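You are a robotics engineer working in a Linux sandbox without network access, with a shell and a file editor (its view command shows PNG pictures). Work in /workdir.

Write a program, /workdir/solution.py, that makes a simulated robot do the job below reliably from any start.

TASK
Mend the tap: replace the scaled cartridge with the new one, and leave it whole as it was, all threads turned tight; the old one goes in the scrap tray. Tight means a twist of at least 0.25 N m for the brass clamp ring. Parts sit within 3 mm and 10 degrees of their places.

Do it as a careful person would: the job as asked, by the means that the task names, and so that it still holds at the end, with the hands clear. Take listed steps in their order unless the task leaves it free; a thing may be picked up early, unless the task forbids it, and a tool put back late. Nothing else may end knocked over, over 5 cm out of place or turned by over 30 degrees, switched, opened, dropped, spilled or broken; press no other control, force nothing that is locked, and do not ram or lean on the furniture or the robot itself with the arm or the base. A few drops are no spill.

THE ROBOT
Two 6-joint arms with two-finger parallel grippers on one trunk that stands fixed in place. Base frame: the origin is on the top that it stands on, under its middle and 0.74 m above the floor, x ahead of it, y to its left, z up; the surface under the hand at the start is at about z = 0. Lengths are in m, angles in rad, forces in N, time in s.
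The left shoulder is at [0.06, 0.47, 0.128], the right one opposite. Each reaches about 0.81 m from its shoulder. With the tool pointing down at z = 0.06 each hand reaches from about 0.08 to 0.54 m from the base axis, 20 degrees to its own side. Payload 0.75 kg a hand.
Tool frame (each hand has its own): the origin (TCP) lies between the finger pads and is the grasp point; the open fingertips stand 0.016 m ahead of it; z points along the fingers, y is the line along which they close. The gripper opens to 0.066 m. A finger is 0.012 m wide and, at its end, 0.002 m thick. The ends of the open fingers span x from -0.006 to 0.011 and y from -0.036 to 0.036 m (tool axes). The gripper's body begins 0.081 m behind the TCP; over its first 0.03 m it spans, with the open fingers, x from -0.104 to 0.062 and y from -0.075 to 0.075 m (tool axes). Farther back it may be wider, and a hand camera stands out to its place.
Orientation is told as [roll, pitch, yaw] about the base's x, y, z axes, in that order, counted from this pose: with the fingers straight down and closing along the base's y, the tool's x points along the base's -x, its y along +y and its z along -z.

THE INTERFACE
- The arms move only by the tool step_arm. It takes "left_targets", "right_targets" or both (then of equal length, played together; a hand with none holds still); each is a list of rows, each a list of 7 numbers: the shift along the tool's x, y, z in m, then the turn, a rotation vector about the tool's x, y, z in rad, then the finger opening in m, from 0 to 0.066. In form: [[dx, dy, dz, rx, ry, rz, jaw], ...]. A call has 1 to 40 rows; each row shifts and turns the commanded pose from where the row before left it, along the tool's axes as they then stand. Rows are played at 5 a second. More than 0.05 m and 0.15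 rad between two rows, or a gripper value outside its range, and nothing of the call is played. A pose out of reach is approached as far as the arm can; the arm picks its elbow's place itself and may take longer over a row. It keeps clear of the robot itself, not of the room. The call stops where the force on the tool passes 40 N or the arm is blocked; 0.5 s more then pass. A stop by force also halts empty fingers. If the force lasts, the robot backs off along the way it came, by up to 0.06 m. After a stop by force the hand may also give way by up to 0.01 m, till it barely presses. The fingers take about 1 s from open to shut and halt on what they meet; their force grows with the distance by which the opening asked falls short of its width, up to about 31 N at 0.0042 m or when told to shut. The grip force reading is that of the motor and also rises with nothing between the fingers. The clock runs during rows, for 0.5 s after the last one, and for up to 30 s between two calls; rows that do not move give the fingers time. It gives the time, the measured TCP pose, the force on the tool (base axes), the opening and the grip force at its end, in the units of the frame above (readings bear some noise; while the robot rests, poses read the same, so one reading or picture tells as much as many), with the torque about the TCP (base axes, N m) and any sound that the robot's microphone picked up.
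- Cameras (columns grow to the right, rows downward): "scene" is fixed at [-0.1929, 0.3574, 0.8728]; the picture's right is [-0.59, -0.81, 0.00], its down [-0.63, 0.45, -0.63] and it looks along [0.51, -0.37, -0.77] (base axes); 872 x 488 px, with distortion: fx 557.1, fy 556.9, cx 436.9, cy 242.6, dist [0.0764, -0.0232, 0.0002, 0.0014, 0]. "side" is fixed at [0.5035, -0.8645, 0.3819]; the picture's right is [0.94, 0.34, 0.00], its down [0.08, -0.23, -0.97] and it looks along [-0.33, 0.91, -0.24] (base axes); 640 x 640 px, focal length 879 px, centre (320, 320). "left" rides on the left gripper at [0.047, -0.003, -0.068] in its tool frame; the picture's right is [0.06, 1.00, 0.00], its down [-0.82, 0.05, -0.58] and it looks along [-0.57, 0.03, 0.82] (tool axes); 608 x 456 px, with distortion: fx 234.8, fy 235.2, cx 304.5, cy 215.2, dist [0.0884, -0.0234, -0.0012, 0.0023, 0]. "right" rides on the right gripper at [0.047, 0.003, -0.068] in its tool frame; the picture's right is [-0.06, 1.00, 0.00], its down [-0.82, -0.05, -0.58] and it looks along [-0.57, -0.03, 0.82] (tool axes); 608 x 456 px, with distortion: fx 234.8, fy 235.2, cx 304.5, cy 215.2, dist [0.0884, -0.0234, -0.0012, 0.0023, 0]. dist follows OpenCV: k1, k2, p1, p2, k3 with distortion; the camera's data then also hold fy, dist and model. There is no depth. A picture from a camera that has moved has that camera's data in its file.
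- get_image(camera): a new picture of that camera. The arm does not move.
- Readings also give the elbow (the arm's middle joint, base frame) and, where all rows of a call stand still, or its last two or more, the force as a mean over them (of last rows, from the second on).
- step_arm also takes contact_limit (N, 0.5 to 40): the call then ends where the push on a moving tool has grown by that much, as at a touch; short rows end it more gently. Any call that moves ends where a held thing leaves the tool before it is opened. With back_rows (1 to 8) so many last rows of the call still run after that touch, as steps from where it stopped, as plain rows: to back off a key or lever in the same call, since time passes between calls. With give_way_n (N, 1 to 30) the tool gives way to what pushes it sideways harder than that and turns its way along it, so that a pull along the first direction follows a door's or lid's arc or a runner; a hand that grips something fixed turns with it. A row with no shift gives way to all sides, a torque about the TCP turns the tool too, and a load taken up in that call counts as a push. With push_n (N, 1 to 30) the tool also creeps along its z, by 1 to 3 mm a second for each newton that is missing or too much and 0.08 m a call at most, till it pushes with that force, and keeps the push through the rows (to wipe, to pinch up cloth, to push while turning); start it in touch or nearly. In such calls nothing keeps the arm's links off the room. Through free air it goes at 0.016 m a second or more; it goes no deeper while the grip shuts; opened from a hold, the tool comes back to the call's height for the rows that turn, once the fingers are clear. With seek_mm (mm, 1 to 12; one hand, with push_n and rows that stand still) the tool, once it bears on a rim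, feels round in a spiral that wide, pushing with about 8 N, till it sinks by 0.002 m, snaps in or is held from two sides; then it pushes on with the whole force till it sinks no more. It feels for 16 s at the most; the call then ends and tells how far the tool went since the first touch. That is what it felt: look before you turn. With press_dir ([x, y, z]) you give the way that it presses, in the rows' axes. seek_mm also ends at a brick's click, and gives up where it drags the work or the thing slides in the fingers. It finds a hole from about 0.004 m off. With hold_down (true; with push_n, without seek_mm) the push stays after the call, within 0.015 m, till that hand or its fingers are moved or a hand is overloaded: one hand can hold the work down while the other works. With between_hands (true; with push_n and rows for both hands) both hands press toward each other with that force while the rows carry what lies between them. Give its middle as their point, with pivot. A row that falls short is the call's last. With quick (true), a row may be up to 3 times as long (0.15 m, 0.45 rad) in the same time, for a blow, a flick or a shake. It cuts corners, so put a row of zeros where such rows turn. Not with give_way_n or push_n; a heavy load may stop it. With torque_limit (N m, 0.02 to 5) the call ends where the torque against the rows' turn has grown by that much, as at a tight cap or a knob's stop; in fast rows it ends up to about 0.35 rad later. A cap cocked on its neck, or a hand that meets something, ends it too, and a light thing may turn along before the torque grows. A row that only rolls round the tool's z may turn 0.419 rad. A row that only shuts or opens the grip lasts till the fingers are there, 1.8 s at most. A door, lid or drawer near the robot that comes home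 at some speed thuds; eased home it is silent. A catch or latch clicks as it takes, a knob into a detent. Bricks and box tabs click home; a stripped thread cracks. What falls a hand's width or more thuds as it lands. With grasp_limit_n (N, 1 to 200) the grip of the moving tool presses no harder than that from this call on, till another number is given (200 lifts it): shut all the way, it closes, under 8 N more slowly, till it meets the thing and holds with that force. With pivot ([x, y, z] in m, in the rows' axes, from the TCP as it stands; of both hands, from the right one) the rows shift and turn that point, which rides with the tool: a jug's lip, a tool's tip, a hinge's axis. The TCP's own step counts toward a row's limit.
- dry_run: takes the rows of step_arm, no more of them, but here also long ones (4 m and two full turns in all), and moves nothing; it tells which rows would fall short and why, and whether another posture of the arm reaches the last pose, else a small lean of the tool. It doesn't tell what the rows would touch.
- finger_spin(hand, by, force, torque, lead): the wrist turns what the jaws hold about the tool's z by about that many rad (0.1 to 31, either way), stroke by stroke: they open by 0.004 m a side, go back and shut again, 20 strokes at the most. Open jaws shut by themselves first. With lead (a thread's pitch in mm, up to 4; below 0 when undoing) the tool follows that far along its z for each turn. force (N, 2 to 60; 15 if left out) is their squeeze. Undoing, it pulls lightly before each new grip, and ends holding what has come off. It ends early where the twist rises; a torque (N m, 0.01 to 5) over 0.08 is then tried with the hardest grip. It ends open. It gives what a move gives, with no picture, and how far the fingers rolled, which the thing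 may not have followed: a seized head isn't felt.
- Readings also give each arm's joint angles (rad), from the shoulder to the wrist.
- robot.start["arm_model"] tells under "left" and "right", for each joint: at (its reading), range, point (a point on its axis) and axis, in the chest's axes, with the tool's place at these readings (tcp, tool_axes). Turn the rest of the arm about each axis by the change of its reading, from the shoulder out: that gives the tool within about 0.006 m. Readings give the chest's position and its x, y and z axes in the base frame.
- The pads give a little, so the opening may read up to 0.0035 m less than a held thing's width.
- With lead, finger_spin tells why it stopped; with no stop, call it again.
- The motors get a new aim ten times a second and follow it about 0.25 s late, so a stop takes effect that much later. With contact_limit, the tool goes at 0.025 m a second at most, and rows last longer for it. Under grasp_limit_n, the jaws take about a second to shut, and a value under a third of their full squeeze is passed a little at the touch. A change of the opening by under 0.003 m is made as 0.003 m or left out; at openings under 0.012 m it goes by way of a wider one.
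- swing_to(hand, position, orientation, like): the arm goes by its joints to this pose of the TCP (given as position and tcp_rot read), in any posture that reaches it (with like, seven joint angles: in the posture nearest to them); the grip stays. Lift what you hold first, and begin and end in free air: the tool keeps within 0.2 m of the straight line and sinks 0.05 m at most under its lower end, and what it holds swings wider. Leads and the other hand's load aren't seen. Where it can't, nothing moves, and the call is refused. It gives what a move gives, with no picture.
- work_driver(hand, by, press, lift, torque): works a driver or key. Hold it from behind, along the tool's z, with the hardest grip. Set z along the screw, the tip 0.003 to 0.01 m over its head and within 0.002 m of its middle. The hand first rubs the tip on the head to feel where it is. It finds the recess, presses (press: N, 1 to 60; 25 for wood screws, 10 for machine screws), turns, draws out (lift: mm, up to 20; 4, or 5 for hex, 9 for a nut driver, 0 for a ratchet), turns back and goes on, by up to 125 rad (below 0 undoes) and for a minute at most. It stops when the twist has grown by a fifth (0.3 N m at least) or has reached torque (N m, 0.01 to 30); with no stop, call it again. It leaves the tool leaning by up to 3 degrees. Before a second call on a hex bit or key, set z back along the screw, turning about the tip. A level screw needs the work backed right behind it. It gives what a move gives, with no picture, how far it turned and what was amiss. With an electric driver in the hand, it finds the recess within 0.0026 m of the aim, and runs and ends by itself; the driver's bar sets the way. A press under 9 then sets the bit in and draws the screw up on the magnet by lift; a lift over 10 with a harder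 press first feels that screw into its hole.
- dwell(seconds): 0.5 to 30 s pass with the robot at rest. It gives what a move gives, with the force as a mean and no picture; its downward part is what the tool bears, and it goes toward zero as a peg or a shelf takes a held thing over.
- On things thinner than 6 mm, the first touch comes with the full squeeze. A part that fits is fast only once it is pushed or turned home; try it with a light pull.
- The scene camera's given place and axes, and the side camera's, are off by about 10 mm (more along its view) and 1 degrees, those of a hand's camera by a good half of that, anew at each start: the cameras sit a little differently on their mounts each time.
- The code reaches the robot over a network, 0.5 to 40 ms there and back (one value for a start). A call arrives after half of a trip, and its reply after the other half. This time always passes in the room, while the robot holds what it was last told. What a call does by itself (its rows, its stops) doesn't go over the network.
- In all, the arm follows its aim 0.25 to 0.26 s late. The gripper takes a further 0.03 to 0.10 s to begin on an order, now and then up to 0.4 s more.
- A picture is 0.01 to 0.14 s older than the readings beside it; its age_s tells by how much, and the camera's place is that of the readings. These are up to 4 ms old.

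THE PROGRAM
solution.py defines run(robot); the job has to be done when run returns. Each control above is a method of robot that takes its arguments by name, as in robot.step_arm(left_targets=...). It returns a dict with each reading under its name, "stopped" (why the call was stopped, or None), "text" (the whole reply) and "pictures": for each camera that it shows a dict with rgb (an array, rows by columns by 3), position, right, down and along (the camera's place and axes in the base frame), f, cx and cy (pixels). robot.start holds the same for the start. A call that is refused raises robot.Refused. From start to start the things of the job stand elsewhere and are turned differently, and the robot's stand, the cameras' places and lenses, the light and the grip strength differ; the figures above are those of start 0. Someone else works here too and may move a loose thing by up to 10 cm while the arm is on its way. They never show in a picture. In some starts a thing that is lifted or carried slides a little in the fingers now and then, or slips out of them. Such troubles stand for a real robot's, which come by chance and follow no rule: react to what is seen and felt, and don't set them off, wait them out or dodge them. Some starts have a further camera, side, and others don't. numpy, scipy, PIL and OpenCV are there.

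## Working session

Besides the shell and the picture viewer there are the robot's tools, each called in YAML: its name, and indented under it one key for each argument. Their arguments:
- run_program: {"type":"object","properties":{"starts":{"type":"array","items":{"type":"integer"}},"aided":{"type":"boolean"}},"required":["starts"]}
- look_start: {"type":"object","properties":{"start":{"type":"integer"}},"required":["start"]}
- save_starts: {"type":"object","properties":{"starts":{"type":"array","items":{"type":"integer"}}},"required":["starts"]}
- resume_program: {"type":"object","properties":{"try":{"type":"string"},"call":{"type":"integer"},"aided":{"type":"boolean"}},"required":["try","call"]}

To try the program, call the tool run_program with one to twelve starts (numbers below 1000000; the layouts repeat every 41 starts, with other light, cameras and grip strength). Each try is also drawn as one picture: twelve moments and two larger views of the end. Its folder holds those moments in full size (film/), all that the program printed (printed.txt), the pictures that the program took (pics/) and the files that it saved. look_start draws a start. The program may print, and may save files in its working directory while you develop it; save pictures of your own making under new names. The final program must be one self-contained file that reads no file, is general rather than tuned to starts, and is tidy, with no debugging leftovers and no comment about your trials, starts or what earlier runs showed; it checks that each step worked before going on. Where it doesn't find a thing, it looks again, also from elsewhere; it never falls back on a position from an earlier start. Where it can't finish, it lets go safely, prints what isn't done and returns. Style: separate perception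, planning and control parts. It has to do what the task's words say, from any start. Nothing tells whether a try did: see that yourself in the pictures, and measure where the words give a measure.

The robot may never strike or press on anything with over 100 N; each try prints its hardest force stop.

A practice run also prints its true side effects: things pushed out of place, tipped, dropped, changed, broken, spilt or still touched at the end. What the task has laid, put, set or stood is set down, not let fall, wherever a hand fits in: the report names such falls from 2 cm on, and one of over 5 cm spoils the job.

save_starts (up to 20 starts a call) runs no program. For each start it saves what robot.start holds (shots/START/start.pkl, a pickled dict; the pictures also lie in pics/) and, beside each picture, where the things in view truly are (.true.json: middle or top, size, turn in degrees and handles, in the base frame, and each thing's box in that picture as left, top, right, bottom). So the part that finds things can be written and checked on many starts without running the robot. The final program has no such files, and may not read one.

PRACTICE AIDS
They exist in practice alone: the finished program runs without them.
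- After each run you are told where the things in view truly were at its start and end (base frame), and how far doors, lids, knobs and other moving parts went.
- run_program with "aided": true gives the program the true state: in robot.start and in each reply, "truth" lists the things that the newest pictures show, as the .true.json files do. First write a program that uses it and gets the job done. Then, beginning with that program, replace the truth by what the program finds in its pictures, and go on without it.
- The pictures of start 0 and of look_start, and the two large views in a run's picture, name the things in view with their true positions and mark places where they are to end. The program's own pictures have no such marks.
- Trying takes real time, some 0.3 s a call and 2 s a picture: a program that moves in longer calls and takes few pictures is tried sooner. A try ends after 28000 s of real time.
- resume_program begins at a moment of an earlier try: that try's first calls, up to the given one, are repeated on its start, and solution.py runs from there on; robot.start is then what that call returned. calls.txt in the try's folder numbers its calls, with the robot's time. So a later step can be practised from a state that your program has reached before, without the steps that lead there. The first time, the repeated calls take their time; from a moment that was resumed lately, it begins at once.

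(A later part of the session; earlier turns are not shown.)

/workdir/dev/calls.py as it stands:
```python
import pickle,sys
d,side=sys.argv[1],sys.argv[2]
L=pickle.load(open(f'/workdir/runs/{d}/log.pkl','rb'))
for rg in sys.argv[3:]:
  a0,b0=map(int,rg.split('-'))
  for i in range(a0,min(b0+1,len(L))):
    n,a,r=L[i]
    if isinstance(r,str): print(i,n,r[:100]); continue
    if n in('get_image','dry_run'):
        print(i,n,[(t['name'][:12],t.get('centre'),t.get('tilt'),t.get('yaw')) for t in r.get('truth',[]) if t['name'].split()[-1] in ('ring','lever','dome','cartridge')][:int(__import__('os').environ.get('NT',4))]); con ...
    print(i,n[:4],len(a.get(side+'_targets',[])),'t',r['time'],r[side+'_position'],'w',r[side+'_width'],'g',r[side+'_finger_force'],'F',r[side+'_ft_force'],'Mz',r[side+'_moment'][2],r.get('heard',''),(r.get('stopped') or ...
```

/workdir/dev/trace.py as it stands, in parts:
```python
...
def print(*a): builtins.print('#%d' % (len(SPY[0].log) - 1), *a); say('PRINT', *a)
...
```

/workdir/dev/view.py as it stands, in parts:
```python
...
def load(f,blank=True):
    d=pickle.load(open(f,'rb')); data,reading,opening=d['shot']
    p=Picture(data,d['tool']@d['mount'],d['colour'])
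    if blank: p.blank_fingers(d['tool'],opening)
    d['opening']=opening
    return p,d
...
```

```bash
cd /workdir; cut -c1-190 runs/019_start8/dev.txt | grep -v 'press F=0 z' | head -230
```

```text
#52  calibrated left [ 0.   0.  -0.2  1.7 -0.3 -1.6] 7 views | true@52 [0.306, -0.019, 0.055] d=[-4 -4  0] yaw -38.0 tilt 0
#70  calibrated right [-0.  -0.3 -0.   2.4  1.1 -1.1] 7 views | true@70 [0.306, -0.019, 0.055] d=[-11   5   0] yaw -38.0 tilt 0
#70   rummage scrap tray 0.39  lean 0.2 yaw -58.8 | true@70 [0.301, -0.346, 0.018] d=[-3  2  0] yaw -58.0 tilt 0 1.4s
#70   rummage board 0.35  lean 0.1 yaw -18.1 | true@70 [0.337, 0.284, 0.004] d=[ 1 -4  0] yaw -108.0 tilt 0 1.3s
#70   rummage new cartridge 0.37  lean 5.8 yaw 152.3 | true@70 [0.349, 0.225, 0.042] d=[ 2  2 -2] yaw -112.0 tilt 0 3.1s
#70  park lever t=151
#70   take lever left 1.28 lean 0 roll -66 right 0.82 lean 0 roll -140
#73    refit_tap tap 0.57 moved [-0.   0.7  0.4] yaw -0.2 tilt 0.2 lean 0.2 yaw -38.8 | true@73 [0.306, -0.019, 0.055] d=[-1 -1  0] yaw -38.0 tilt 0 0.2s
#80    refit_tap tap 0.46 moved [0.1 0.1 0.6] yaw -0.1 tilt 0.2 lean 0.0 yaw -38.9 | true@80 [0.306, -0.019, 0.055] d=[-1  0  1] yaw -38.0 tilt 0 0.2s
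#87    pinch lever 0.0396 force 32.5
#88    press F=0 in tap [[ 0.3 -0.1 -0. ] mm, lean [ 0. -0.], yaw -0.0] w 0.0396 Fz -0.5
#89    press F=4 in tap [[ 0.1 -0.1  0. ] mm, lean [-0.   0.2], yaw 0.0] w 0.0396 Fz -13.1
#90    press F=8 in tap [[ 0.  -0.1  0. ] mm, lean [-0.   0.2], yaw 0.0] w 0.0396 Fz 0.4
#91    HEARD pop
#91    press F=12 in tap [[-0.3  1.  15. ] mm, lean [ 0.3 -1.4], yaw 0.0] w 0.0396 Fz -7.9
#92    press F=12 in tap [[-0.6  0.6 34.2] mm, lean [ 0.5 -2.2], yaw -0.2] w 0.0396 Fz -10.6
#92   _put_aside right t=180
#95     refit_held lever 0.51 moved [ 0.2 -0.3  0.1] yaw 0.2 tilt 0.9 lean 10.9 yaw -149.9 | true@95 [0.213, -0.112, 0.099] d=[0 0 1] yaw -149.0 tilt 10 0.2s
#95    _set_down right . t=186
#100      press F=0 in tap [[  51.6 -197.3 -134.3] mm, lean [-9.7  3.4], yaw -111.1] w 0.0396 Fz 9.6
#104      refit_thing lever 0.50 moved [-0.6  0.5 -0.1] yaw -0.4 tilt 0.7 lean 11.2 yaw -150.4 | true@104 [0.213, -0.154, 0.009] d=[ 0  0 -1] yaw -149.0 tilt 10 0.1s
#104  park dome t=195
#104   take dome left 1.59 lean 0 roll 7 right 1.05 lean 0 roll -5
#108    refit_tap tap 0.68 moved [ 0.3 -0.5 -0.7] yaw -0.3 tilt 0.1 lean 0.1 yaw -39.2 | true@108 [0.306, -0.019, 0.055] d=[ 0 -1  0] yaw -38.0 tilt 0 0.2s
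#112    refit_tap tap 0.54 moved [ 0.5  0.  -0. ] yaw 0.0 tilt 0.0 lean 0.1 yaw -39.2 | true@112 [0.306, -0.019, 0.055] d=[ 0 -1  0] yaw -38.0 tilt 0 0.2s
#116    pinch dome 0.0548 force 33.1
#117    press F=0 in tap [[-0.5 -0.1  0.1] mm, lean [ 0. -0.], yaw 0.0] w 0.0548 Fz -1.7
#118    HEARD pop
#118    press F=4 in tap [[-0.6  0.2  3.5] mm, lean [ 0.  -0.1], yaw 0.0] w 0.0548 Fz 2.0
#119    press F=4 in tap [[-0.5 -0.1  5.3] mm, lean [ 0.  -0.1], yaw 0.0] w 0.0548 Fz -8.3
#120    press F=4 in tap [[-0.4  0.7 11.1] mm, lean [-0.  -0.3], yaw 0.1] w 0.0548 Fz -5.8
#121    press F=4 in tap [[-0.9 -0.2 15.9] mm, lean [-0.1 -0.1], yaw 0.1] w 0.0548 Fz -8.3
#122    press F=4 in tap [[-0.9 -0.3 20.4] mm, lean [-0.1 -0.1], yaw -0.1] w 0.0548 Fz -6.8
#123    press F=4 in tap [[-0.8 -0.5 25. ] mm, lean [-0.1 -0.2], yaw -0.1] w 0.0548 Fz -7.1
#124    press F=4 in tap [[ 0.8  0.5 34.8] mm, lean [ 0.  -0.6], yaw -0.2] w 0.0548 Fz -6.1
#124   _put_aside right t=216
#128     refit_held dome 0.55 moved [ 0.5 -0.2 -0.5] yaw 0.1 tilt 0.1 lean 0.3 yaw -30.0 | true@128 [0.142, -0.163, 0.11] d=[-1  0 -1] yaw -29.0 tilt 1 0.2s
#128    _set_down right . t=222
#131      press F=0 in tap [[ -22.2 -275.3  -99.6] mm, lean [-0.2 -0. ], yaw 9.0] w 0.0548 Fz 14.0
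#135      refit_thing dome 0.30 moved [ 0.2  2.  -2.9] yaw -0.5 tilt 0.3 lean 0.3 yaw -30.5 | true@135 [0.128, -0.204, 0.019] d=[ 0  2 -3] yaw -29.0 tilt 0 0.1s
#135  take_ring_off t=230
#135   _unscrew t=230
#139     refit_tap tap 0.60 moved [-0.8  0.7  0.4] yaw -0.2 tilt 0.3 lean 0.4 yaw -39.3 | true@139 [0.306, -0.019, 0.055] d=[-1  0  1] yaw -38.0 tilt 0 0.1s
#146     refit_tap tap 0.53 moved [ 0.3 -0.7 -0.4] yaw -0.1 tilt 0.2 lean 0.5 yaw -39.4 | true@146 [0.306, -0.019, 0.055] d=[ 0 -1  0] yaw -38.0 tilt 0 0.1s
#149     pinch clamp ring 0.05 force 32.6
#150     roll 324.0 at -160.0 M -0.04 z 123.3 w 0.05
#151     press F=2 z 126.9 w 0.05 Fz -24.0
#154   park clamp ring t=256
#154    take clamp ring left 1.58 lean 0 roll 6 right 1.18 lean 0 roll -4
#157     refit_tap tap 0.68 moved [ 0.1 -0.3 -0. ] yaw 0.2 tilt 0.4 lean 0.0 yaw -39.2 | true@157 [0.306, -0.019, 0.055] d=[ 0 -1  0] yaw -38.0 tilt 0 0.1s
#164     refit_tap tap 0.62 moved [-0.1  0.   0.2] yaw 0.1 tilt 0.2 lean 0.2 yaw -39.1 | true@164 [0.306, -0.019, 0.055] d=[ 0 -1  0] yaw -38.0 tilt 0 0.1s
#169     pinch clamp ring 0.0492 force 32.3
#170     press F=0 in tap [[-0.4 -0.3  1.3] mm, lean [-0.1  0.1], yaw -0.2] w 0.0492 Fz -8.4
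#171     press F=4 in tap [[-0.2 -1.1  1.5] mm, lean [-0.2  0.3], yaw -0.2] w 0.0488 Fz -17.8
#172     press F=8 in tap [[-0.3 -1.2  1.6] mm, lean [-0.2  0.3], yaw 0.1] w 0.0488 Fz -4.3
#173     press F=12 in tap [[-0.3 -1.2  1.7] mm, lean [-0.2  0.3], yaw 0.1] w 0.0488 Fz -6.0
#174     press F=16 in tap [[-0.4 -1.3  2. ] mm, lean [0.1 0.3], yaw -0.0] w 0.0488 Fz -18.9
#175     press F=20 in tap [[-0.2 -1.3  2.5] mm, lean [0.1 0.3], yaw -0.1] w 0.0488 Fz -25.8
#176     STOP step_arm stopped in row 2 (right hand): the force on the tool passed its limit at 40 N (the reading []
#177     press F=24 in tap [[-0.6 -0.5  6.6] mm, lean [-0.1  0.1], yaw -0.2] w 0.0485 Fz 7.1
#178     STOP step_arm stopped in row 3 (right hand): the force on the tool passed its limit at 40 N (the reading []
#179     press F=24 in tap [[-0.5 -0.4  6.6] mm, lean [-0.  -0.5], yaw -0.2] w 0.0485 Fz 5.9
#179  PRINT Trouble: the clamp ring does not come off.
#179  _leave_on_tap right t=285
#184    refit_tap tap 0.49 moved [ 0.   1.  -0.3] yaw 0.1 tilt 0.1 lean 0.1 yaw -39.1 | true@184 [0.306, -0.018, 0.055] d=[ 0 -1  0] yaw -38.0 tilt 0 0.1s
#184  take_ring_off t=290
#184   _unscrew t=290
#188     refit_tap tap 0.47 moved [-0.4  0.5  0.2] yaw -0.1 tilt 0.7 lean 0.7 yaw -39.2 | true@188 [0.306, -0.018, 0.055] d=[-1  0  1] yaw -38.0 tilt 0 0.1s
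#195     refit_tap tap 0.38 moved [ 0.5 -0.6  0.1] yaw 0.1 tilt 0.3 lean 0.4 yaw -39.1 | true@195 [0.306, -0.018, 0.055] d=[ 0 -1  1] yaw -38.0 tilt 0 0.1s
#203     pinch clamp ring 0.05 force 32.5
#204     roll 324.0 at -160.3 M -0.11 z 128.9 w 0.05
#205     press F=2 z 129.0 w 0.05 Fz -1.8
#209     roll -1.5 at -159.5 M 0.02 z 129.2 w 0.0659
#213     pinch clamp ring 0.0496 force 32.7
#214     roll 324.0 at -160.0 M -0.06 z 129.2 w 0.0488
#215     press F=2 z 129.3 w 0.0488 Fz -12.5
#219     roll -2.1 at -157.8 M 0.02 z 129.4 w 0.0659
#227     pinch clamp ring 0.0485 force 32.6
#228     roll 324.0 at -160.4 M -0.02 z 127.9 w 0.0485
#229     press F=2 z 132.9 w 0.0485 Fz -5.4
#232   park clamp ring t=367
#232    take clamp ring left 1.07 lean 0 roll 7 right 0.68 lean 0 roll -4
#236     refit_tap tap 0.69 moved [-0.1  0.1 -0.2] yaw 0.1 tilt 0.5 lean 0.1 yaw -39.0 | true@236 [0.306, -0.018, 0.055] d=[-1 -1  0] yaw -38.0 tilt 0 0.1s
#241     refit_tap tap 0.57 moved [ 0.2 -0.5 -0.1] yaw 0.2 tilt 0.1 lean 0.1 yaw -38.8 | true@241 [0.306, -0.018, 0.055] d=[ 0 -2  0] yaw -38.0 tilt 0 0.1s
#244     pinch clamp ring 0.0492 force 32.6
#245     press F=0 in tap [[-0.3  0.1  9.9] mm, lean [ 0.  -0.1], yaw 0.0] w 0.0492 Fz -7.3
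#246     press F=0 in tap [[-0.2  0.  15.4] mm, lean [-0.  -0.2], yaw 0.1] w 0.0492 Fz -7.3
#247     press F=0 in tap [[-0.3  1.7 22.4] mm, lean [ 0.  -0.6], yaw 0.1] w 0.0492 Fz -4.3
#247    _put_aside right t=385
#251      refit_held clamp ring 0.61 moved [ 0.2 -0.1  0.2] yaw -0.2 tilt 0.4 lean 0.6 yaw -60.1 | true@251 [0.409, -0.154, 0.104] d=[-1 -3  2] yaw 156.0 tilt 0 0.2s
#251     _set_down right . t=391
#255       press F=0 in tap [[ 159.4 -107.8  -99.7] mm, lean [-0.   0.5], yaw -20.9] w 0.0488 Fz 11.1
#259       refit_thing clamp ring 0.61 moved [0.1 0.7 2.1] yaw -0.1 tilt 0.4 lean 0.4 yaw -60.1 | true@259 [0.376, -0.186, 0.012] d=[-1 -2  2] yaw 156.0 tilt 0 0.1s
#259  scrap scaled cartridge t=399
#259   take scaled cartridge right 0.09 lean 0 roll -35
#263    refit_tap tap 0.59 moved [-0.4  0.7 -0.4] yaw -0.0 tilt 0.1 lean 0.2 yaw -38.9 | true@263 [0.306, -0.018, 0.055] d=[-1 -1  0] yaw -38.0 tilt 0 0.1s
#266    refit_tap tap 0.43 moved [ 0.4 -0.4  0.2] yaw -0.1 tilt 0.0 lean 0.1 yaw -38.9 | true@266 [0.306, -0.018, 0.055] d=[ 0 -1  0] yaw -38.0 tilt 0 0.1s
#274    pinch scaled cartridge 0.0337 force 32.0
#275    press F=0 in tap [[-0.2 -0.2  0.1] mm, lean [ 0. -0.], yaw 0.0] w 0.0337 Fz -10.1
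#276    press F=4 in tap [[-0.2 -0.8  1.4] mm, lean [-0.   0.1], yaw 0.1] w 0.0337 Fz -13.8
#277    press F=4 in tap [[-0.  -0.8  1.5] mm, lean [-0.1  0.4], yaw 0.0] w 0.0337 Fz -9.0
#278    press F=8 in tap [[-0.2 -0.8  3. ] mm, lean [-0.2  0.4], yaw 0.1] w 0.0337 Fz -17.1
#279    press F=8 in tap [[-0.3 -0.7  4.8] mm, lean [0.1 0.4], yaw 0.1] w 0.0337 Fz -12.3
#280    press F=8 in tap [[-0.4 -0.6  5.1] mm, lean [0.2 0.4], yaw 0.1] w 0.0337 Fz -14.3
#281    press F=12 in tap [[-0.  -0.8  6.1] mm, lean [-0.1  0.4], yaw 0.1] w 0.0337 Fz -15.6
#282    press F=12 in tap [[-0.1 -0.6  6.5] mm, lean [-0.1  0.2], yaw 0.1] w 0.0337 Fz -14.9
#283    press F=16 in tap [[-0.5 -0.6  7.6] mm, lean [-0.1  0.2], yaw 0.1] w 0.0337 Fz -19.4
#284    press F=16 in tap [[-0.5 -0.2 10.1] mm, lean [-0. -0.], yaw 0.1] w 0.0337 Fz -19.5
#285    press F=16 in tap [[-0.2  0.2 14.5] mm, lean [-0.  -0.1], yaw -0.1] w 0.0337 Fz -10.7
#286    press F=16 in tap [[-0.3 -0.2 18.5] mm, lean [-0.  -0.1], yaw -0.0] w 0.0337 Fz -22.0
#287    press F=16 in tap [[-0.3  2.7 28.5] mm, lean [ 0.1 -1. ], yaw 0.0] w 0.0337 Fz -8.2
#288    press F=16 in tap [[-0.3  3.3 43. ] mm, lean [ 0.  -1.5], yaw 0.0] w 0.0337 Fz -7.9
#291    refit_held scaled cartridge 0.35 moved [ 1.5 -0.3 -1.3] yaw -0.6 tilt 1.5 lean 1.1 yaw -120.5 | true@291 [0.34, -0.334, 0.129] d=[-1 -1  0] yaw -119.0 tilt 1 0.1s
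#291    refit_thing scrap tray 0.77 moved [-0.5 -1.4  0.3] yaw -0.5 tilt 0.0 lean 0.2 yaw -59.3 | true@291 [0.301, -0.346, 0.018] d=[-4  1  0] yaw -58.0 tilt 0 0.0s
#291   _set_down right . t=432
#295     press F=0 in tap [[ 198.1 -277.9  -80.5] mm, lean [-0.1 -0.3], yaw -81.5] w 0.0337 Fz 13.6
#299     refit_thing scaled cartridge 0.40 moved [-1.3  0.6  0.5] yaw 1.4 tilt 0.5 lean 0.5 yaw -118.6 | true@299 [0.298, -0.345, 0.038] d=[-2 -1  0] yaw -119.0 tilt 0 0.0s
#299  fit new cartridge t=441
#299   _slide_on new cartridge t=441
#299    _study new cartridge t=441
#313      study new cartridge 0.52 moved [-2.6 -3.6  1.7] yaw 95.5 tilt 5.8 lean 0.0 yaw -112.1 | true@313 [0.349, 0.225, 0.042] d=[ 1 -2  0] yaw -112.0 tilt 0 0.5s
#313    take new cartridge left 0.15 lean 0 roll -41
#317     refit_thing new cartridge 0.48 moved [-0.1 -0.2  0.1] yaw 0.3 tilt 0.4 lean 0.4 yaw -111.8 | true@317 [0.349, 0.225, 0.042] d=[ 1 -2  0] yaw -112.0 tilt 0 0.0s
#323     refit_thing new cartridge 0.43 moved [ 0.2  0.2 -0.1] yaw 1.0 tilt 0.5 lean 0.6 yaw -110.8 | true@323 [0.349, 0.225, 0.042] d=[ 1 -2  0] yaw -112.0 tilt 0 0.1s
#326     pinch new cartridge 0.0333 force 32.7
#330     refit_held new cartridge 0.39 moved [ 0.  -0.2  0.2] yaw 0.5 tilt 0.2 lean 5.0 yaw -38.5 | true@330 [0.362, -0.011, 0.156] d=[ 1 -2 -1] yaw -40.0 tilt 5 0.1s
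#330     refit_tap tap 0.59 moved [-0.1 -0.1 -0.7] yaw 1.1 tilt 0.5 lean 0.6 yaw -37.8 | true@330 [0.306, -0.018, 0.055] d=[ 0 -1 -1] yaw -38.0 tilt 0 0.0s
#336     press F=-0 in tap [[ 1.2 -1.  27.9] mm, lean [-0.2  0.1], yaw 0.2] w 0.0333 Fz 7.0
#337     press F=-0 in tap [[ 1.5 -1.3 24.8] mm, lean [-0.3  0.2], yaw 0.0] w 0.0333 Fz 6.6
#338     press F=-0 in tap [[ 1.5 -1.3 21.4] mm, lean [-0.2  0.2], yaw -0.1] w 0.0333 Fz 6.7
#339     press F=-0 in tap [[ 1.6 -1.5 17.3] mm, lean [-0.2  0.2], yaw -0.2] w 0.0333 Fz 7.1
#340    press F=-0 in tap [[ 1.5 -1.  11.8] mm, lean [-0.1  0.1], yaw -0.2] w 0.0333 Fz 5.9
#341    press F=-0 in tap [[ 1.  -0.7  6.4] mm, lean [-0.1  0.1], yaw -0.2] w 0.0333 Fz 5.0
#342    press F=-0 in tap [[ 1.4 -1.1  2.1] mm, lean [-0.1  0.2], yaw -0.1] w 0.0333 Fz 4.8
#343    press F=-0 in tap [[ 1.7 -1.2  0. ] mm, lean [-0.4  0.2], yaw -0.2] w 0.0333 Fz 5.8
#344    press F=-0 in tap [[ 1.7 -1.3  0.1] mm, lean [-0.4  0.3], yaw -0.2] w 0.0333 Fz 4.7
#345    press F=-4 in tap [[ 1.7 -1.2  0.2] mm, lean [-0.4  0.3], yaw -0.2] w 0.0333 Fz 6.9
#346    press F=-8 in tap [[ 1.6 -1.1  0.2] mm, lean [-0.5  0.3], yaw -0.1] w 0.0333 Fz 17.1
#347    press F=-12 in tap [[ 1.4 -0.7  0.1] mm, lean [-0.5  0.2], yaw -0.0] w 0.0333 Fz 13.7
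#348    press F=-16 in tap [[ 1.4 -0.8 -0.1] mm, lean [-0.5  0.2], yaw 0.1] w 0.0333 Fz 18.4
#349    press F=-20 in tap [[ 1.4 -0.8 -0.3] mm, lean [-0.5  0.2], yaw 0.2] w 0.0333 Fz 21.6
#349   _leave_on_tap left t=507
#354     refit_tap tap 0.48 moved [-0.5 -0.6  0.3] yaw -0.0 tilt 0.5 lean 0.2 yaw -37.8 | true@354 [0.306, -0.018, 0.055] d=[-1 -2 -1] yaw -38.0 tilt 0 0.1s
#354  fit_ring t=512
#354   _slide_on clamp ring t=512
#354    take clamp ring right 0.59 lean 0 roll -2
#360     refit_thing clamp ring 0.63 moved [0.  0.2 0.1] yaw -0.3 tilt 0.1 lean 0.5 yaw -60.4 | true@360 [0.376, -0.186, 0.012] d=[-1 -1  2] yaw 156.0 tilt 0 0.0s
#362     refit_thing clamp ring 0.53 moved [ 0.4 -0.5 -0.5] yaw -0.2 tilt 0.1 lean 0.4 yaw -60.6 | true@362 [0.376, -0.186, 0.012] d=[-1 -2  2] yaw 156.0 tilt 0 0.1s
#368     pinch clamp ring 0.0492 force 32.6
#372     refit_held clamp ring 0.60 moved [ 0.4 -0.  -0.1] yaw 0.1 tilt 0.5 lean 12.3 yaw -37.8 | true@372 [0.335, 0.042, 0.196] d=[ 1 -2  0] yaw 177.0 tilt 12 0.2s
#372     refit_tap tap 0.69 moved [-0.7  1.3  0.2] yaw -0.9 tilt 0.4 lean 0.2 yaw -38.8 | true@372 [0.306, -0.018, 0.055] d=[-2 -1  0] yaw -38.0 tilt 0 0.1s
#378     press F=-0 in tap [[-0.   0.2 10.8] mm, lean [-0.2  0.1], yaw -0.1] w 0.0492 Fz 3.9
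#379     press F=-0 in tap [[0.8 0.9 6.4] mm, lean [-0.2 -0.2], yaw -0.2] w 0.0492 Fz 2.6
#380    press F=-0 in tap [[1.3 0.8 5.1] mm, lean [-0.1 -0.3], yaw -0.1] w 0.0492 Fz 5.7
#381    press F=-0 in tap [[1.5 1.  5. ] mm, lean [-0.  -0.7], yaw -0.1] w 0.0492 Fz 0.1
#381   _leave_on_tap right t=547
#386     refit_tap tap 0.62 moved [ 0.8 -0.5  0.3] yaw -0.3 tilt 0.2 lean 0.2 yaw -39.0 | true@386 [0.306, -0.018, 0.055] d=[-1 -1  0] yaw -38.0 tilt 0 0.1s
#386   _screw_down t=551
#389     refit_tap tap 0.55 moved [0.  0.7 0.2] yaw 0.2 tilt 0.5 lean 0.3 yaw -38.8 | true@389 [0.306, -0.018, 0.055] d=[-1 -1  0] yaw -38.0 tilt 0 0.1s
#396     refit_tap tap 0.49 moved [ 0.3 -0.  -0.4] yaw -0.0 tilt 0.0 lean 0.3 yaw -38.8 | true@396 [0.306, -0.018, 0.055] d=[ 0 -1  0] yaw -38.0 tilt 0 0.1s
#399     pinch clamp ring 0.0485 force 32.8
#400     press F=-3 z 125.6 w 0.0485 Fz 7.6
#402     roll -324.0 at 162.4 M 0.07 z 124.3 w 0.0485
#405     roll -0.3 at 162.3 M 0.03 z 125.1 w 0.0655
#414     pinch clamp ring 0.0488 force 33.2
#415     press F=-3 z 123.9 w 0.0488 Fz -5.3
#417     roll -324.0 at 162.0 M 0.13 z 122.7 w 0.0488
#420     roll 0.3 at 161.3 M -0.04 z 123.4 w 0.0659
#429     pinch clamp ring 0.0496 force 32.8
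#430     press F=-3 z 123.8 w 0.0496 Fz 4.9
#432     roll -324.0 at 162.0 M 0.06 z 123.0 w 0.0496
#435     roll 0.7 at 161.2 M -0.04 z 125.1 w 0.0659
#444     pinch clamp ring 0.05 force 32.6
#445     press F=-3 z 125.3 w 0.05 Fz 0.2
#446     STOP step_arm stopped in row 26 (right hand): the torque grew by the amount asked; the commanded pose is []
#447     roll -324.0 at -26.6 M -0.03 z 124.7 w 0.0496
#447    _tighten right t=679
#450      roll 26.1 at -51.6 M 0.01 z 121.3 w 0.0659
#458      pinch clamp ring 0.05 force 32.7
#459      roll -1.5 at 1.8 M 0.25 z 118.5 w 0.05
#460      roll -1.5 at 2.8 M 0.29 z 118.5 w 0.05
#461      roll -1.5 at 4.5 M 0.23 z 118.5 w 0.0496
#462      roll -1.5 at 6.5 M 0.25 z 118.4 w 0.0496
#463      roll -1.5 at 7.7 M 0.27 z 118.2 w 0.0492
#464      roll -1.5 at 9.5 M 0.17 z 118.2 w 0.0488
#465      roll -1.5 at 11.0 M 0.21 z 118.1 w 0.0488
#466      roll -1.5 at 11.7 M 0.31 z 118.1 w 0.0488
#467      roll -1.5 at 13.2 M 0.39 z 118.1 w 0.0488
#468      roll -1.5 at 14.5 M 0.49 z 118.2 w 0.0485
#468  PRINT Trouble: the clamp ring does not get tight.
#470  fit_ring t=701
#470   _screw_down t=701
#474     refit_tap tap 0.48 moved [-0.2 -0.3  0.4] yaw -0.0 tilt 0.1 lean 0.3 yaw -38.8 | true@474 [0.306, -0.019, 0.055] d=[0 0 0] yaw -38.0 tilt 0 0.1s
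#480     refit_tap tap 0.38 moved [ 0.  -0.2  0.1] yaw -0.2 tilt 0.2 lean 0.5 yaw -39.0 | true@480 [0.306, -0.019, 0.055] d=[0 0 0] yaw -38.0 tilt 0 0.1s
#488     pinch clamp ring 0.0485 force 32.6
#489     press F=-3 z 123.1 w 0.0485 Fz 6.6
#490     STOP step_arm stopped in row 3 (right hand): the torque grew by the amount asked; the commanded pose is  []
#491     roll -324.0 at -158.4 M -0.01 z 123.1 w 0.0485
#491    _tighten right t=726
#494      STOP step_arm  ['right hand out of reach, approached as far as the arm can: row 1 (row 1: joint 6 at its end (1 is at the shoulder); short by 0.001 m and 0.105 rad)']
#495      roll 158.4 at -175.3 M 0.02 z 121.3 w 0.0655
#500      pinch clamp ring 0.05 force 32.5
#501      roll -1.5 at 1.1 M 0.43 z 120.9 w 0.05
#502      roll -1.5 at 1.6 M 0.6 z 120.9 w 0.05
#503      roll -1.5 at 3.3 M 0.57 z 120.8 w 0.05
#504      roll -1.5 at 4.9 M 0.43 z 120.8 w 0.05
#505      roll -1.5 at 6.3 M 0.5 z 120.9 w 0.05
#506      roll -1.5 at 8.2 M 0.43 z 120.9 w 0.05
#507      roll -1.5 at 9.9 M 0.41 z 120.9 w 0.05
#508      roll -1.5 at 11.8 M 0.31 z 121.0 w 0.05
#509      roll -1.5 at 13.7 M 0.21 z 121.0 w 0.0492
#510      roll -1.5 at 15.3 M 0.06 z 120.9 w 0.0492
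#510  PRINT Trouble: the clamp ring does not get tight.
#512  fit_ring t=749
#512   _screw_down t=749
#515     refit_tap tap 0.46 moved [-0.5  0.3 -0.2] yaw 0.2 tilt 0.1 lean 0.4 yaw -38.8 | true@515 [0.306, -0.019, 0.055] d=[-1  0  0] yaw -38.0 tilt 0 0.1s
#522     refit_tap tap 0.40 moved [ 0.4 -0.2  0.1] yaw -0.1 tilt 0.1 lean 0.5 yaw -38.9 | true@522 [0.306, -0.019, 0.055] d=[0 0 0] yaw -38.0 tilt 0 0.1s
#530     pinch clamp ring 0.0485 force 32.8
#531     press F=-3 z 123.9 w 0.0485 Fz 2.1
#532     STOP step_arm stopped in row 3 (right hand): the torque grew by the amount asked; the commanded pose is  []
#533     roll -324.0 at -158.5 M 0.12 z 123.9 w 0.0485
#533    _tighten right t=774
#536      STOP step_arm  ['right hand out of reach, approached as far as the arm can: row 1 (row 1: joint 6 at its end (1 is at the shoulder); short by 0.001 m and 0.105 rad)']
#537      roll 158.4 at -174.7 M 0.02 z 122.7 w 0.0655
#545      pinch clamp ring 0.0503 force 32.2
#546      roll -1.5 at 1.2 M 0.42 z 129.8 w 0.0503
#547      roll -1.5 at 1.8 M 0.7 z 129.8 w 0.0503
#549  fit dome t=794
#549   _slide_on dome t=794
#549    take dome right 0.60 lean 0 roll 1
```

```bash
cd /workdir && python dev/calls.py 019_start8 right 146-153 196-204 448-459 534-546 | cut -c1-170; python - <<'EOF'
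import pickle,numpy as np
L=pickle.load(open('/workdir/runs/019_start8/log.pkl','rb'))
for i in list(range(149,154))+list(range(538,546)):
    n,a,r=L[i]; R=np.array(a['right_targets']); print(i,(R[:,:3].sum(0)*1000).round(1),np.degrees(R[:,3:6].sum(0)).round(1),np.degrees(r['right_joint angles']).round(1))
EOF
```

```text
146 get_image [('new cartridg', [0.349, 0.225, 0.042], 0, -112.0), ('brass clamp ', [0.318, -0.003, 0.113], 0, -38.0), ('chrome dome', [0.128, -0.204, 0.019], 0, -29.0), 
147 step 2 t 246.2 [0.3173, 0.0017, 0.1191] w 0.0655 g 0.0 F [3.5, 6.9, -2.6] Mz -0.06  
148 step 2 t 247.1 [0.3178, 0.0018, 0.1192] w 0.0655 g 0.2 F [4.6, 9.3, 4.0] Mz -0.04  
149 step 2 t 248.4 [0.3173, 0.002, 0.1192] w 0.05 g 32.6 F [5.5, 12.0, 5.3] Mz -0.06  
150 step 15 t 252.0 [0.3179, 0.0017, 0.1205] w 0.05 g 32.7 F [-10.9, -19.3, -7.8] Mz -0.04  
151 step 2 t 252.9 [0.3174, 0.0012, 0.1241] w 0.05 g 32.5 F [-15.1, -26.8, -24.0] Mz 0.0  
152 step 2 t 253.8 [0.3178, 0.0016, 0.1238] w 0.05 g 32.8 F [8.3, 20.4, 6.9] Mz -0.07  
153 step 2 t 254.7 [0.3179, 0.0015, 0.1239] w 0.05 g 33.1 F [-10.4, -17.9, -9.6] Mz -0.02  
196 step 2 t 305.3 [0.317, 0.0024, 0.128] w 0.0655 g 0.1 F [-1.9, -2.0, -0.6] Mz -0.01  
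197 step 2 t 306.2 [0.317, 0.0024, 0.128] w 0.0655 g 0.1 F [2.6, 5.5, 2.2] Mz -0.01  
198 step 2 t 307.1 [0.3165, 0.0023, 0.1243] w 0.0655 g 0.0 F [3.3, 7.2, 2.6] Mz 0.0  
199 step 2 t 308.0 [0.317, 0.0027, 0.1291] w 0.0655 g 0.1 F [-8.2, -14.7, -6.0] Mz 0.04  
200 step 2 t 308.9 [0.3169, 0.0014, 0.1233] w 0.0655 g 0.1 F [2.1, 3.7, 6.0] Mz -0.01  
201 step 2 t 309.8 [0.3175, 0.0025, 0.1259] w 0.0655 g 0.1 F [-2.0, -1.8, -7.5] Mz -0.02  
202 step 2 t 310.8 [0.3177, 0.0025, 0.1255] w 0.0655 g 0.0 F [7.2, 13.2, 4.4] Mz -0.03  
203 step 2 t 312.1 [0.3169, 0.0029, 0.1248] w 0.05 g 32.5 F [0.7, 4.4, 0.0] Mz -0.01  
204 step 15 t 315.6 [0.3177, 0.0027, 0.1261] w 0.05 g 32.3 F [2.3, 2.6, -2.5] Mz -0.11  
448 step 2 t 680.2 [0.3165, 0.0003, 0.1218] w 0.0496 g 30.7 F [12.6, 19.9, 10.0] Mz 0.05  
449 step 2 t 681.5 [0.3157, -0.001, 0.1193] w 0.0659 g 0.0 F [6.5, 11.1, 4.8] Mz 0.01  
450 step 2 t 682.4 [0.3161, -0.0006, 0.1185] w 0.0659 g 0.0 F [-0.1, 0.2, -1.2] Mz 0.01  
451 step 10 t 685.0 [0.3151, 0.0016, 0.1149] w 0.0659 g 0.0 F [-1.1, -3.7, 3.1] Mz 0.02  
452 step 2 t 685.9 [0.3161, 0.0011, 0.1147] w 0.0659 g 0.1 F [-10.5, -20.1, -5.6] Mz 0.0  
453 step 2 t 686.8 [0.3162, 0.0018, 0.1166] w 0.0659 g 0.0 F [-11.2, -21.4, -4.4] Mz 0.0  
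454 step 2 t 687.7 [0.3157, 0.0021, 0.1187] w 0.0659 g 0.1 F [-1.2, -0.3, -2.4] Mz -0.06  
455 step 2 t 688.6 [0.3165, 0.0033, 0.1162] w 0.0659 g 0.2 F [8.9, 15.2, 4.6] Mz 0.01  
456 step 2 t 689.5 [0.3159, 0.0018, 0.1162] w 0.0659 g 0.1 F [-2.0, -4.8, -6.4] Mz 0.05  
457 step 2 t 690.4 [0.3158, 0.0015, 0.1157] w 0.0659 g 0.0 F [9.4, 14.6, 3.1] Mz 0.01  
458 step 2 t 692.3 [0.3167, 0.0012, 0.1157] w 0.05 g 32.7 F [-0.4, -2.3, 0.5] Mz 0.03  
459 step 1 t 693.0 [0.3167, 0.0012, 0.1157] w 0.05 g 32.5 F [11.2, 19.7, 9.6] Mz 0.25  
534 step 2 t 775.1 [0.3183, 0.0025, 0.1211] w 0.0485 g 33.1 F [-8.5, -15.1, -9.8] Mz 0.0  
535 step 2 t 776.2 [0.3183, 0.0027, 0.1218] w 0.0655 g 0.1 F [-4.5, -11.2, -5.6] Mz -0.02  
536 step 7 t 776.9 [0.3188, 0.0032, 0.124] w 0.0655 g 0.1 F [5.3, 9.4, 2.8] Mz -0.04  
537 swin 0 t 777.6 [0.319, 0.0032, 0.1199] w 0.0655 g 0.1 F [-2.7, -5.2, 2.2] Mz 0.02  
538 step 29 t 784.0 [0.3161, 0.0019, 0.1205] w 0.0655 g 0.1 F [4.2, 7.2, -1.5] Mz 0.05  
539 step 2 t 784.9 [0.3166, 0.0012, 0.1164] w 0.0655 g 0.0 F [12.8, 23.8, 3.1] Mz -0.03  
540 step 2 t 785.8 [0.3183, 0.0045, 0.1225] w 0.0655 g 0.0 F [-0.2, -0.4, -6.6] Mz -0.01  
541 step 2 t 786.7 [0.3165, 0.0015, 0.1204] w 0.0655 g 0.1 F [9.5, 18.6, 0.8] Mz -0.02  
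542 step 2 t 787.6 [0.316, 0.0009, 0.1187] w 0.0655 g 0.1 F [-3.0, -6.0, 1.6] Mz -0.06  
543 step 2 t 788.5 [0.3173, 0.0035, 0.1223] w 0.0655 g 0.2 F [-2.7, -4.9, -6.4] Mz -0.01  
544 step 2 t 789.4 [0.3176, 0.0047, 0.1267] w 0.0655 g 0.1 F [-9.3, -16.3, -6.0] Mz 0.02  
545 step 2 t 790.7 [0.3183, 0.0044, 0.127] w 0.0503 g 32.2 F [-6.9, -12.7, 0.5] Mz 0.04  
546 step 1 t 791.5 [0.3183, 0.0045, 0.127] w 0.0503 g 33.5 F [-0.2, -4.4, 0.1] Mz 0.42  
149 [0. 0. 0.] [0. 0. 0.] [ 62.3  38.7   0.   52.5  -2.4  87.8 162.9]
150 [ 0.   0.  -1.4] [   0.    0. -324.] [  62.3   38.8    0.    52.    -2.5   88.3 -160.1]
151 [  1.5   0.9 -18.9] [0.4 1.5 1. ] [  62.3   39.     0.    51.    -2.5   89.5 -160.2]
152 [-1.3 -0.3 11. ] [-0.1 -0.4 -0.3] [  62.2   38.5    0.    51.9   -2.5   88.5 -160.2]
153 [-0.2  0.   4.6] [-0.3 -0.8  0. ] [  62.2   38.5    0.    51.9   -2.5   88.5 -160.2]
538 [ -0.1   0.9 -19.6] [  0.5   1.8 176.1] [62.4 39.2  0.  51.4 -2.3 89.1  1.2]
539 [ 0.3 -0.9  0.7] [ 0.4 -0.  -0.2] [62.4 39.1  0.  52.3 -2.5 88.3  1.2]
540 [-4.5  0.1 -7.6] [-0.2 -1.4  0.1] [62.4 39.1  0.  51.2 -2.6 88.4  1.2]
541 [ 6.  -0.6  6.3] [-0.1  1.6  0.2] [62.4 39.   0.  51.7 -2.6 88.8  1.2]
542 [ 0.   0.7 21.4] [-0.  2. -0.] [62.4 39.   0.  52.1 -2.4 88.7  1.5]
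543 [ -2.7   0.1 -23.5] [ 0.1 -3.  -0.5] [62.4 39.   0.  51.4 -2.5 88.5  1.2]
544 [-0.   0.3  7.1] [0.1 1.  0.2] [62.4 39.   0.  50.6 -2.5 89.   1.2]
545 [0. 0. 0.] [0. 0. 0.] [62.4 39.   0.  50.5 -2.6 89.1  1.1]
```

```bash
cd /workdir && cut -c1-200 runs/019_start0/dev.txt | grep -v 'press F=0 z' | head -50; echo; cut -c1-220 runs/019_start3/dev.txt | awk -F'[# ]' '$2>=440' | head -70
```

```text
#52  calibrated left [ 0.   0.2 -0.3 -0.6  0.9  1.9] 7 views | true@52 [0.226, 0.099, 0.055] d=[-1  2  0] yaw -75.0 tilt 0
#69  calibrated right [-0.   0.2  0.3 -1.4 -1.  -1. ] 7 views | true@69 [0.226, 0.099, 0.055] d=[ 6 -2  0] yaw -75.0 tilt 0
#69   rummage scrap tray 0.53  lean 0.1 yaw 99.0 | true@69 [0.244, -0.141, 0.018] d=[ 0 -1 -1] yaw -81.0 tilt 0 1.4s
#69   rummage board 0.64  lean 0.1 yaw 119.2 | true@69 [0.257, 0.362, 0.004] d=[-1  0  0] yaw -61.0 tilt 0 1.3s
#69   rummage new cartridge 0.55  lean 1.5 yaw -150.9 | true@69 [0.302, 0.354, 0.042] d=[-2  0 -1] yaw -153.0 tilt 0 3.0s
#69  park lever t=149
#69   take lever left 0.48 lean 0 roll -85 right 3.76 lean 19 roll -149
#75    refit_tap tap 0.61 moved [0.2 0.4 0.3] yaw -0.3 tilt 0.1 lean 0.1 yaw -74.5 | true@75 [0.226, 0.099, 0.055] d=[-2  1  0] yaw -75.0 tilt 0 0.2s
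#82    refit_tap tap 0.56 moved [ 0.2 -0.1  0.4] yaw -0.1 tilt 0.0 lean 0.1 yaw -74.6 | true@82 [0.226, 0.099, 0.055] d=[-2  1  1] yaw -75.0 tilt 0 0.2s
#90    pinch lever 0.0406 force 31.0
#91    press F=0 in tap [[-1.5  0.5  0.4] mm, lean [0.2 0.2], yaw 0.1] w 0.0406 Fz -13.5
#92    HEARD pop
#92    press F=4 in tap [[-0.9  0.7  4.6] mm, lean [0.3 0.1], yaw 0.0] w 0.0406 Fz -8.1
#93    press F=4 in tap [[-1.   0.9  8.9] mm, lean [0.4 0.1], yaw -0.0] w 0.0406 Fz -9.0
#94    press F=4 in tap [[-0.9  0.5 11.4] mm, lean [ 0.2 -0. ], yaw 0.4] w 0.0406 Fz -9.0
#95    press F=4 in tap [[ 0.1  0.5 15.7] mm, lean [-0.1 -0. ], yaw 0.3] w 0.0406 Fz -8.6
#96    press F=4 in tap [[-0.2  0.4 18.6] mm, lean [0.1 0. ], yaw 0.1] w 0.0406 Fz -8.3
#96   _put_aside left t=194
#98    STOP step_arm stopped in row 14 (left hand): the held thing left the tool; the commanded pose is now the []
#99  PRINT Trouble: the lever slipped out of the fingers.
#101  park lever t=202
#101   _search lever 0.14 t=202
#109     rummage lever 0.30 moved [  57.  -118.7 -160.5] yaw -46.1 tilt 73.2 lean 79.9 yaw -69.6 | true@109 [0.161, 0.309, 0.012] d=[  -4 -231    8] yaw -141.0 tilt 180 2.1s
#109   _study lever t=216
#119     study lever 0.19 moved [ 5.6 -1.4  4.2] yaw -3.3 tilt 3.8 lean 82.4 yaw -70.6 | true@119 [0.161, 0.309, 0.012] d=[   2 -234   15] yaw -141.0 tilt 180 0.3s
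#119   _search lever 0.14 t=242
#126     rummage lever 0.33 moved [30.5 15.4 -8.7] yaw -175.5 tilt 100.0 lean 175.0 yaw -57.8 | true@126 [0.161, 0.309, 0.012] d=[ 103 -199   -3] yaw -141.0 tilt 180 2.4s
#126   _study lever t=259
#137     study lever 0.23 moved [5.9 5.2 1.3] yaw -3.0 tilt 7.4 lean 167.6 yaw -74.7 | true@137 [0.161, 0.309, 0.012] d=[ 108 -192   -7] yaw -141.0 tilt 180 0.3s
#137   _search lever 0.3 t=283
#145     rummage lever 0.43 moved [  38.  -160.5    5.2] yaw -177.7 tilt 100.3 lean 78.7 yaw -83.7 | true@145 [0.161, 0.309, 0.012] d=[  63 -369    7] yaw -141.0 tilt 180 1.9s
#145   _study lever t=305
#158     study lever 0.18 moved [ 4.6 -0.2 -3.9] yaw 1.9 tilt 4.4 lean 82.6 yaw -80.1 | true@158 [0.161, 0.309, 0.012] d=[  68 -371    2] yaw -141.0 tilt 180 0.3s
#158   _search lever 2 t=334
#193     rummage lever 0.33 moved [ -51.4 -156.8   -4.1] yaw 179.5 tilt 13.2 lean 91.9 yaw 96.3 | true@193 [0.161, 0.309, 0.012] d=[  89 -515    1] yaw -141.0 tilt 180 3.1s
#193   _study lever t=411
#204     study lever 0.26 moved [1.8 2.9 2. ] yaw -0.7 tilt 2.4 lean 94.2 yaw 94.9 | true@204 [0.161, 0.309, 0.012] d=[  91 -512    2] yaw -141.0 tilt 180 0.4s
#204   take lever
#204  PRINT Trouble: the lever cannot be gripped where it is.
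#204  park lever t=433
#204   _study lever t=433
#217     study lever 0.28 moved [-0.5 -0.4  3.7] yaw 2.4 tilt 2.9 lean 92.0 yaw 99.4 | true@217 [0.161, 0.309, 0.012] d=[  91 -511    7] yaw -141.0 tilt 180 0.4s
#217   take lever
#217  PRINT Trouble: the lever cannot be gripped where it is.
#217  park lever t=460
#217   _study lever t=460
#229     study lever 0.33 moved [ 1.6  1.1 -0.6] yaw -0.4 tilt 0.6 lean 92.6 yaw 98.6 | true@229 [0.161, 0.309, 0.012] d=[  92 -510    7] yaw -141.0 tilt 180 0.3s
#229   take lever
#229  PRINT Trouble: the lever cannot be gripped where it is.
#229  park lever t=481

#440    refit_tap tap 0.46 moved [-0.2 -0.3 -0.3] yaw -0.3 tilt 0.2 lean 0.2 yaw -115.3 | true@440 [0.221, 0.049, 0.055] d=[4 0 0] yaw -114.0 tilt 0 0.1s
#448    pinch scaled cartridge 0.0337 force 30.5
#449    press F=0 in tap [[0.2 0.1 0. ] mm, lean [-0.3 -0. ], yaw 0.0] w 0.0337 Fz -6.6
#450    press F=4 in tap [[0.3 0.  0.2] mm, lean [-0.3  0.1], yaw 0.0] w 0.0337 Fz -11.6
#451    press F=8 in tap [[ 0.6 -0.   2.4] mm, lean [-0.4 -0. ], yaw 0.2] w 0.0337 Fz -10.2
#452    press F=8 in tap [[ 0.5 -0.   2.5] mm, lean [-0.3 -0. ], yaw 0.2] w 0.0337 Fz -14.9
#453    press F=12 in tap [[0.  0.  7.1] mm, lean [-0.1 -0. ], yaw 0.1] w 0.0337 Fz -19.4
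#454    press F=12 in tap [[-0.6  0.1 14.7] mm, lean [0.2 0.1], yaw 0.2] w 0.0337 Fz -14.7
#455    STOP step_arm stopped in row 2 (right hand): the force on the tool passed its limit at 40 N (the reading []
#456    press F=12 in tap [[ 0.1  0.  20.3] mm, lean [0.1 0.1], yaw 0.0] w 0.0337 Fz 7.2
#457    press F=12 in tap [[ 1.2  0.3 22.2] mm, lean [-0.2  0. ], yaw 0.0] w 0.0337 Fz -20.7
#458    press F=12 in tap [[ 0.  -0.6 27.2] mm, lean [ 0.3 -0. ], yaw 0.0] w 0.0337 Fz -6.7
#459    press F=12 in tap [[ 0.1  1.4 33.8] mm, lean [ 0.5 -0. ], yaw -0.0] w 0.0337 Fz -7.4
#461   STOP step_arm stopped in row 7 (right hand): the held thing left the tool; the commanded pose is now the []
#461   HEARD thud
#462  PRINT Trouble: the scaled cartridge slipped out of the fingers.
#464  scrap scaled cartridge t=873
#464   _search scaled cartridge 0.14 t=873
#473     rummage scaled cartridge 0.54 moved [ -25.8   53.9 -125.7] yaw -9.2 tilt 0.8 lean 0.6 yaw -144.3 | true@473 [0.282, -0.091, 0.034] d=[ 2 -1 -2] yaw -143.0 tilt 0 2.1s
#473   _study scaled cartridge t=888
#485     study scaled cartridge 0.48 moved [ 0.1 -0.7  0.7] yaw -0.4 tilt 0.6 lean 0.0 yaw -144.7 | true@485 [0.282, -0.091, 0.034] d=[ 2 -1 -1] yaw -143.0 tilt 0 0.3s
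#485   take scaled cartridge right 0.08 lean 0 roll -20
#489    refit_thing scaled cartridge 0.56 moved [ 0.1 -0.1  0.2] yaw -0.4 tilt 0.2 lean 0.2 yaw -145.2 | true@489 [0.282, -0.091, 0.034] d=[ 2 -2 -1] yaw -143.0 tilt 0 0.0s
#495    refit_thing scaled cartridge 0.45 moved [ 0.1 -0.2  0.1] yaw -2.0 tilt 0.5 lean 0.4 yaw -147.2 | true@495 [0.282, -0.091, 0.034] d=[ 2 -2 -1] yaw -143.0 tilt 0 0.1s
#498    pinch scaled cartridge 0.0337 force 31.3
#502    refit_held scaled cartridge 0.38 moved [-0.  -0.1  0.6] yaw 0.8 tilt 0.6 lean 0.7 yaw -179.4 | true@502 [0.341, -0.224, 0.127] d=[ 0 -3  0] yaw -176.0 tilt 1 0.1s
#502    refit_thing scrap tray 0.75 moved [ 0.9 -0.3  0. ] yaw -0.1 tilt 0.0 lean 0.1 yaw 82.8 | true@502 [0.314, -0.257, 0.018] d=[-1 -2 -2] yaw -96.0 tilt 0 0.0s
#502   _set_down right . t=934
#505     press F=0 in tap [[239.1 192.2 -79.6] mm, lean [ 0.3 -0.2], yaw -64.6] w 0.0337 Fz 13.8
#509     refit_thing scaled cartridge 0.52 moved [-0.3 -0.2 -0.2] yaw 0.7 tilt 0.1 lean 0.1 yaw -179.3 | true@509 [0.313, -0.256, 0.038] d=[ 0 -2  0] yaw -176.0 tilt 0 0.0s
#509  fit new cartridge t=941
#509   _slide_on new cartridge t=941
#509    _study new cartridge t=941
#523      study new cartridge 0.57 moved [ 0.9 -0.5 -0.1] yaw 177.7 tilt 1.0 lean 90.1 yaw 102.8 | true@523 [0.151, 0.339, 0.017] d=[ 6 -3  0] yaw 96.0 tilt 90 0.6s
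#523    take new cartridge
#523    park new cartridge t=967
#523     take new cartridge left 7.88 lean 40 roll -45
#528      refit_thing new cartridge 0.49 moved [-0.8 -1.3 -0.6] yaw 0.2 tilt 0.4 lean 89.9 yaw 102.6 | true@528 [0.151, 0.339, 0.017] d=[ 6 -4 -1] yaw 96.0 tilt 90 0.1s
#529     STOP step_arm  ["left hand out of reach, approached as far as the arm can: row 1 (row 1: the arm would meet the robot's body; short by 0.013 m and 0.017 rad)"]
#530  PRINT Trouble: the left arm was stopped on its way.
#530  fit new cartridge t=981
#530   _slide_on new cartridge t=981
#530    take new cartridge
#530    park new cartridge t=981
#530     take new cartridge left 7.86 lean 40 roll -45
#534      refit_thing new cartridge 0.53 moved [ 0.2  0.1 -0.2] yaw 0.0 tilt 0.1 lean 89.8 yaw 102.6 | true@534 [0.151, 0.339, 0.017] d=[ 6 -4 -1] yaw 96.0 tilt 90 0.0s
#535     STOP step_arm  ["left hand out of reach, approached as far as the arm can: row 1 (row 1: the arm would meet the robot's body; short by 0.013 m and 0.017 rad)"]
#536  PRINT Trouble: the left arm was stopped on its way.
#536  fit new cartridge t=987
#536   _slide_on new cartridge t=987
#536    take new cartridge
#536    park new cartridge t=987
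#536     take new cartridge left 7.85 lean 40 roll -45
#539     STOP step_arm  ["left hand out of reach, approached as far as the arm can: row 4 (row 4: the arm would meet the robot's body; short by 0.005 m and 0.0 rad)"]
#540  PRINT Trouble: the left arm was stopped on its way.
#540  fit new cartridge t=992
#540   _slide_on new cartridge t=992
#540    take new cartridge
#540    park new cartridge t=992
#540     take new cartridge left 7.85 lean 40 roll -45
#543     STOP step_arm  ["left hand out of reach, approached as far as the arm can: row 4 (row 4: the arm would meet the robot's body; short by 0.004 m and 0.0 rad)"]
#544  PRINT Trouble: the left arm was stopped on its way.
#544  fit new cartridge t=997
#544   _slide_on new cartridge t=997
#544    take new cartridge
#544    park new cartridge t=997
#544     take new cartridge left 7.85 lean 40 roll -45
#546     STOP step_arm  ["left hand out of reach, approached as far as the arm can: row 4 (row 4: the arm would meet the robot's body; short by 0.004 m and 0.0 rad)"]
#547  PRINT Trouble: the left arm was stopped on its way.
#549  PRINT Not done: fit the new cartridge; screw the clamp ring tight; fit the dome; fit the lever.
```

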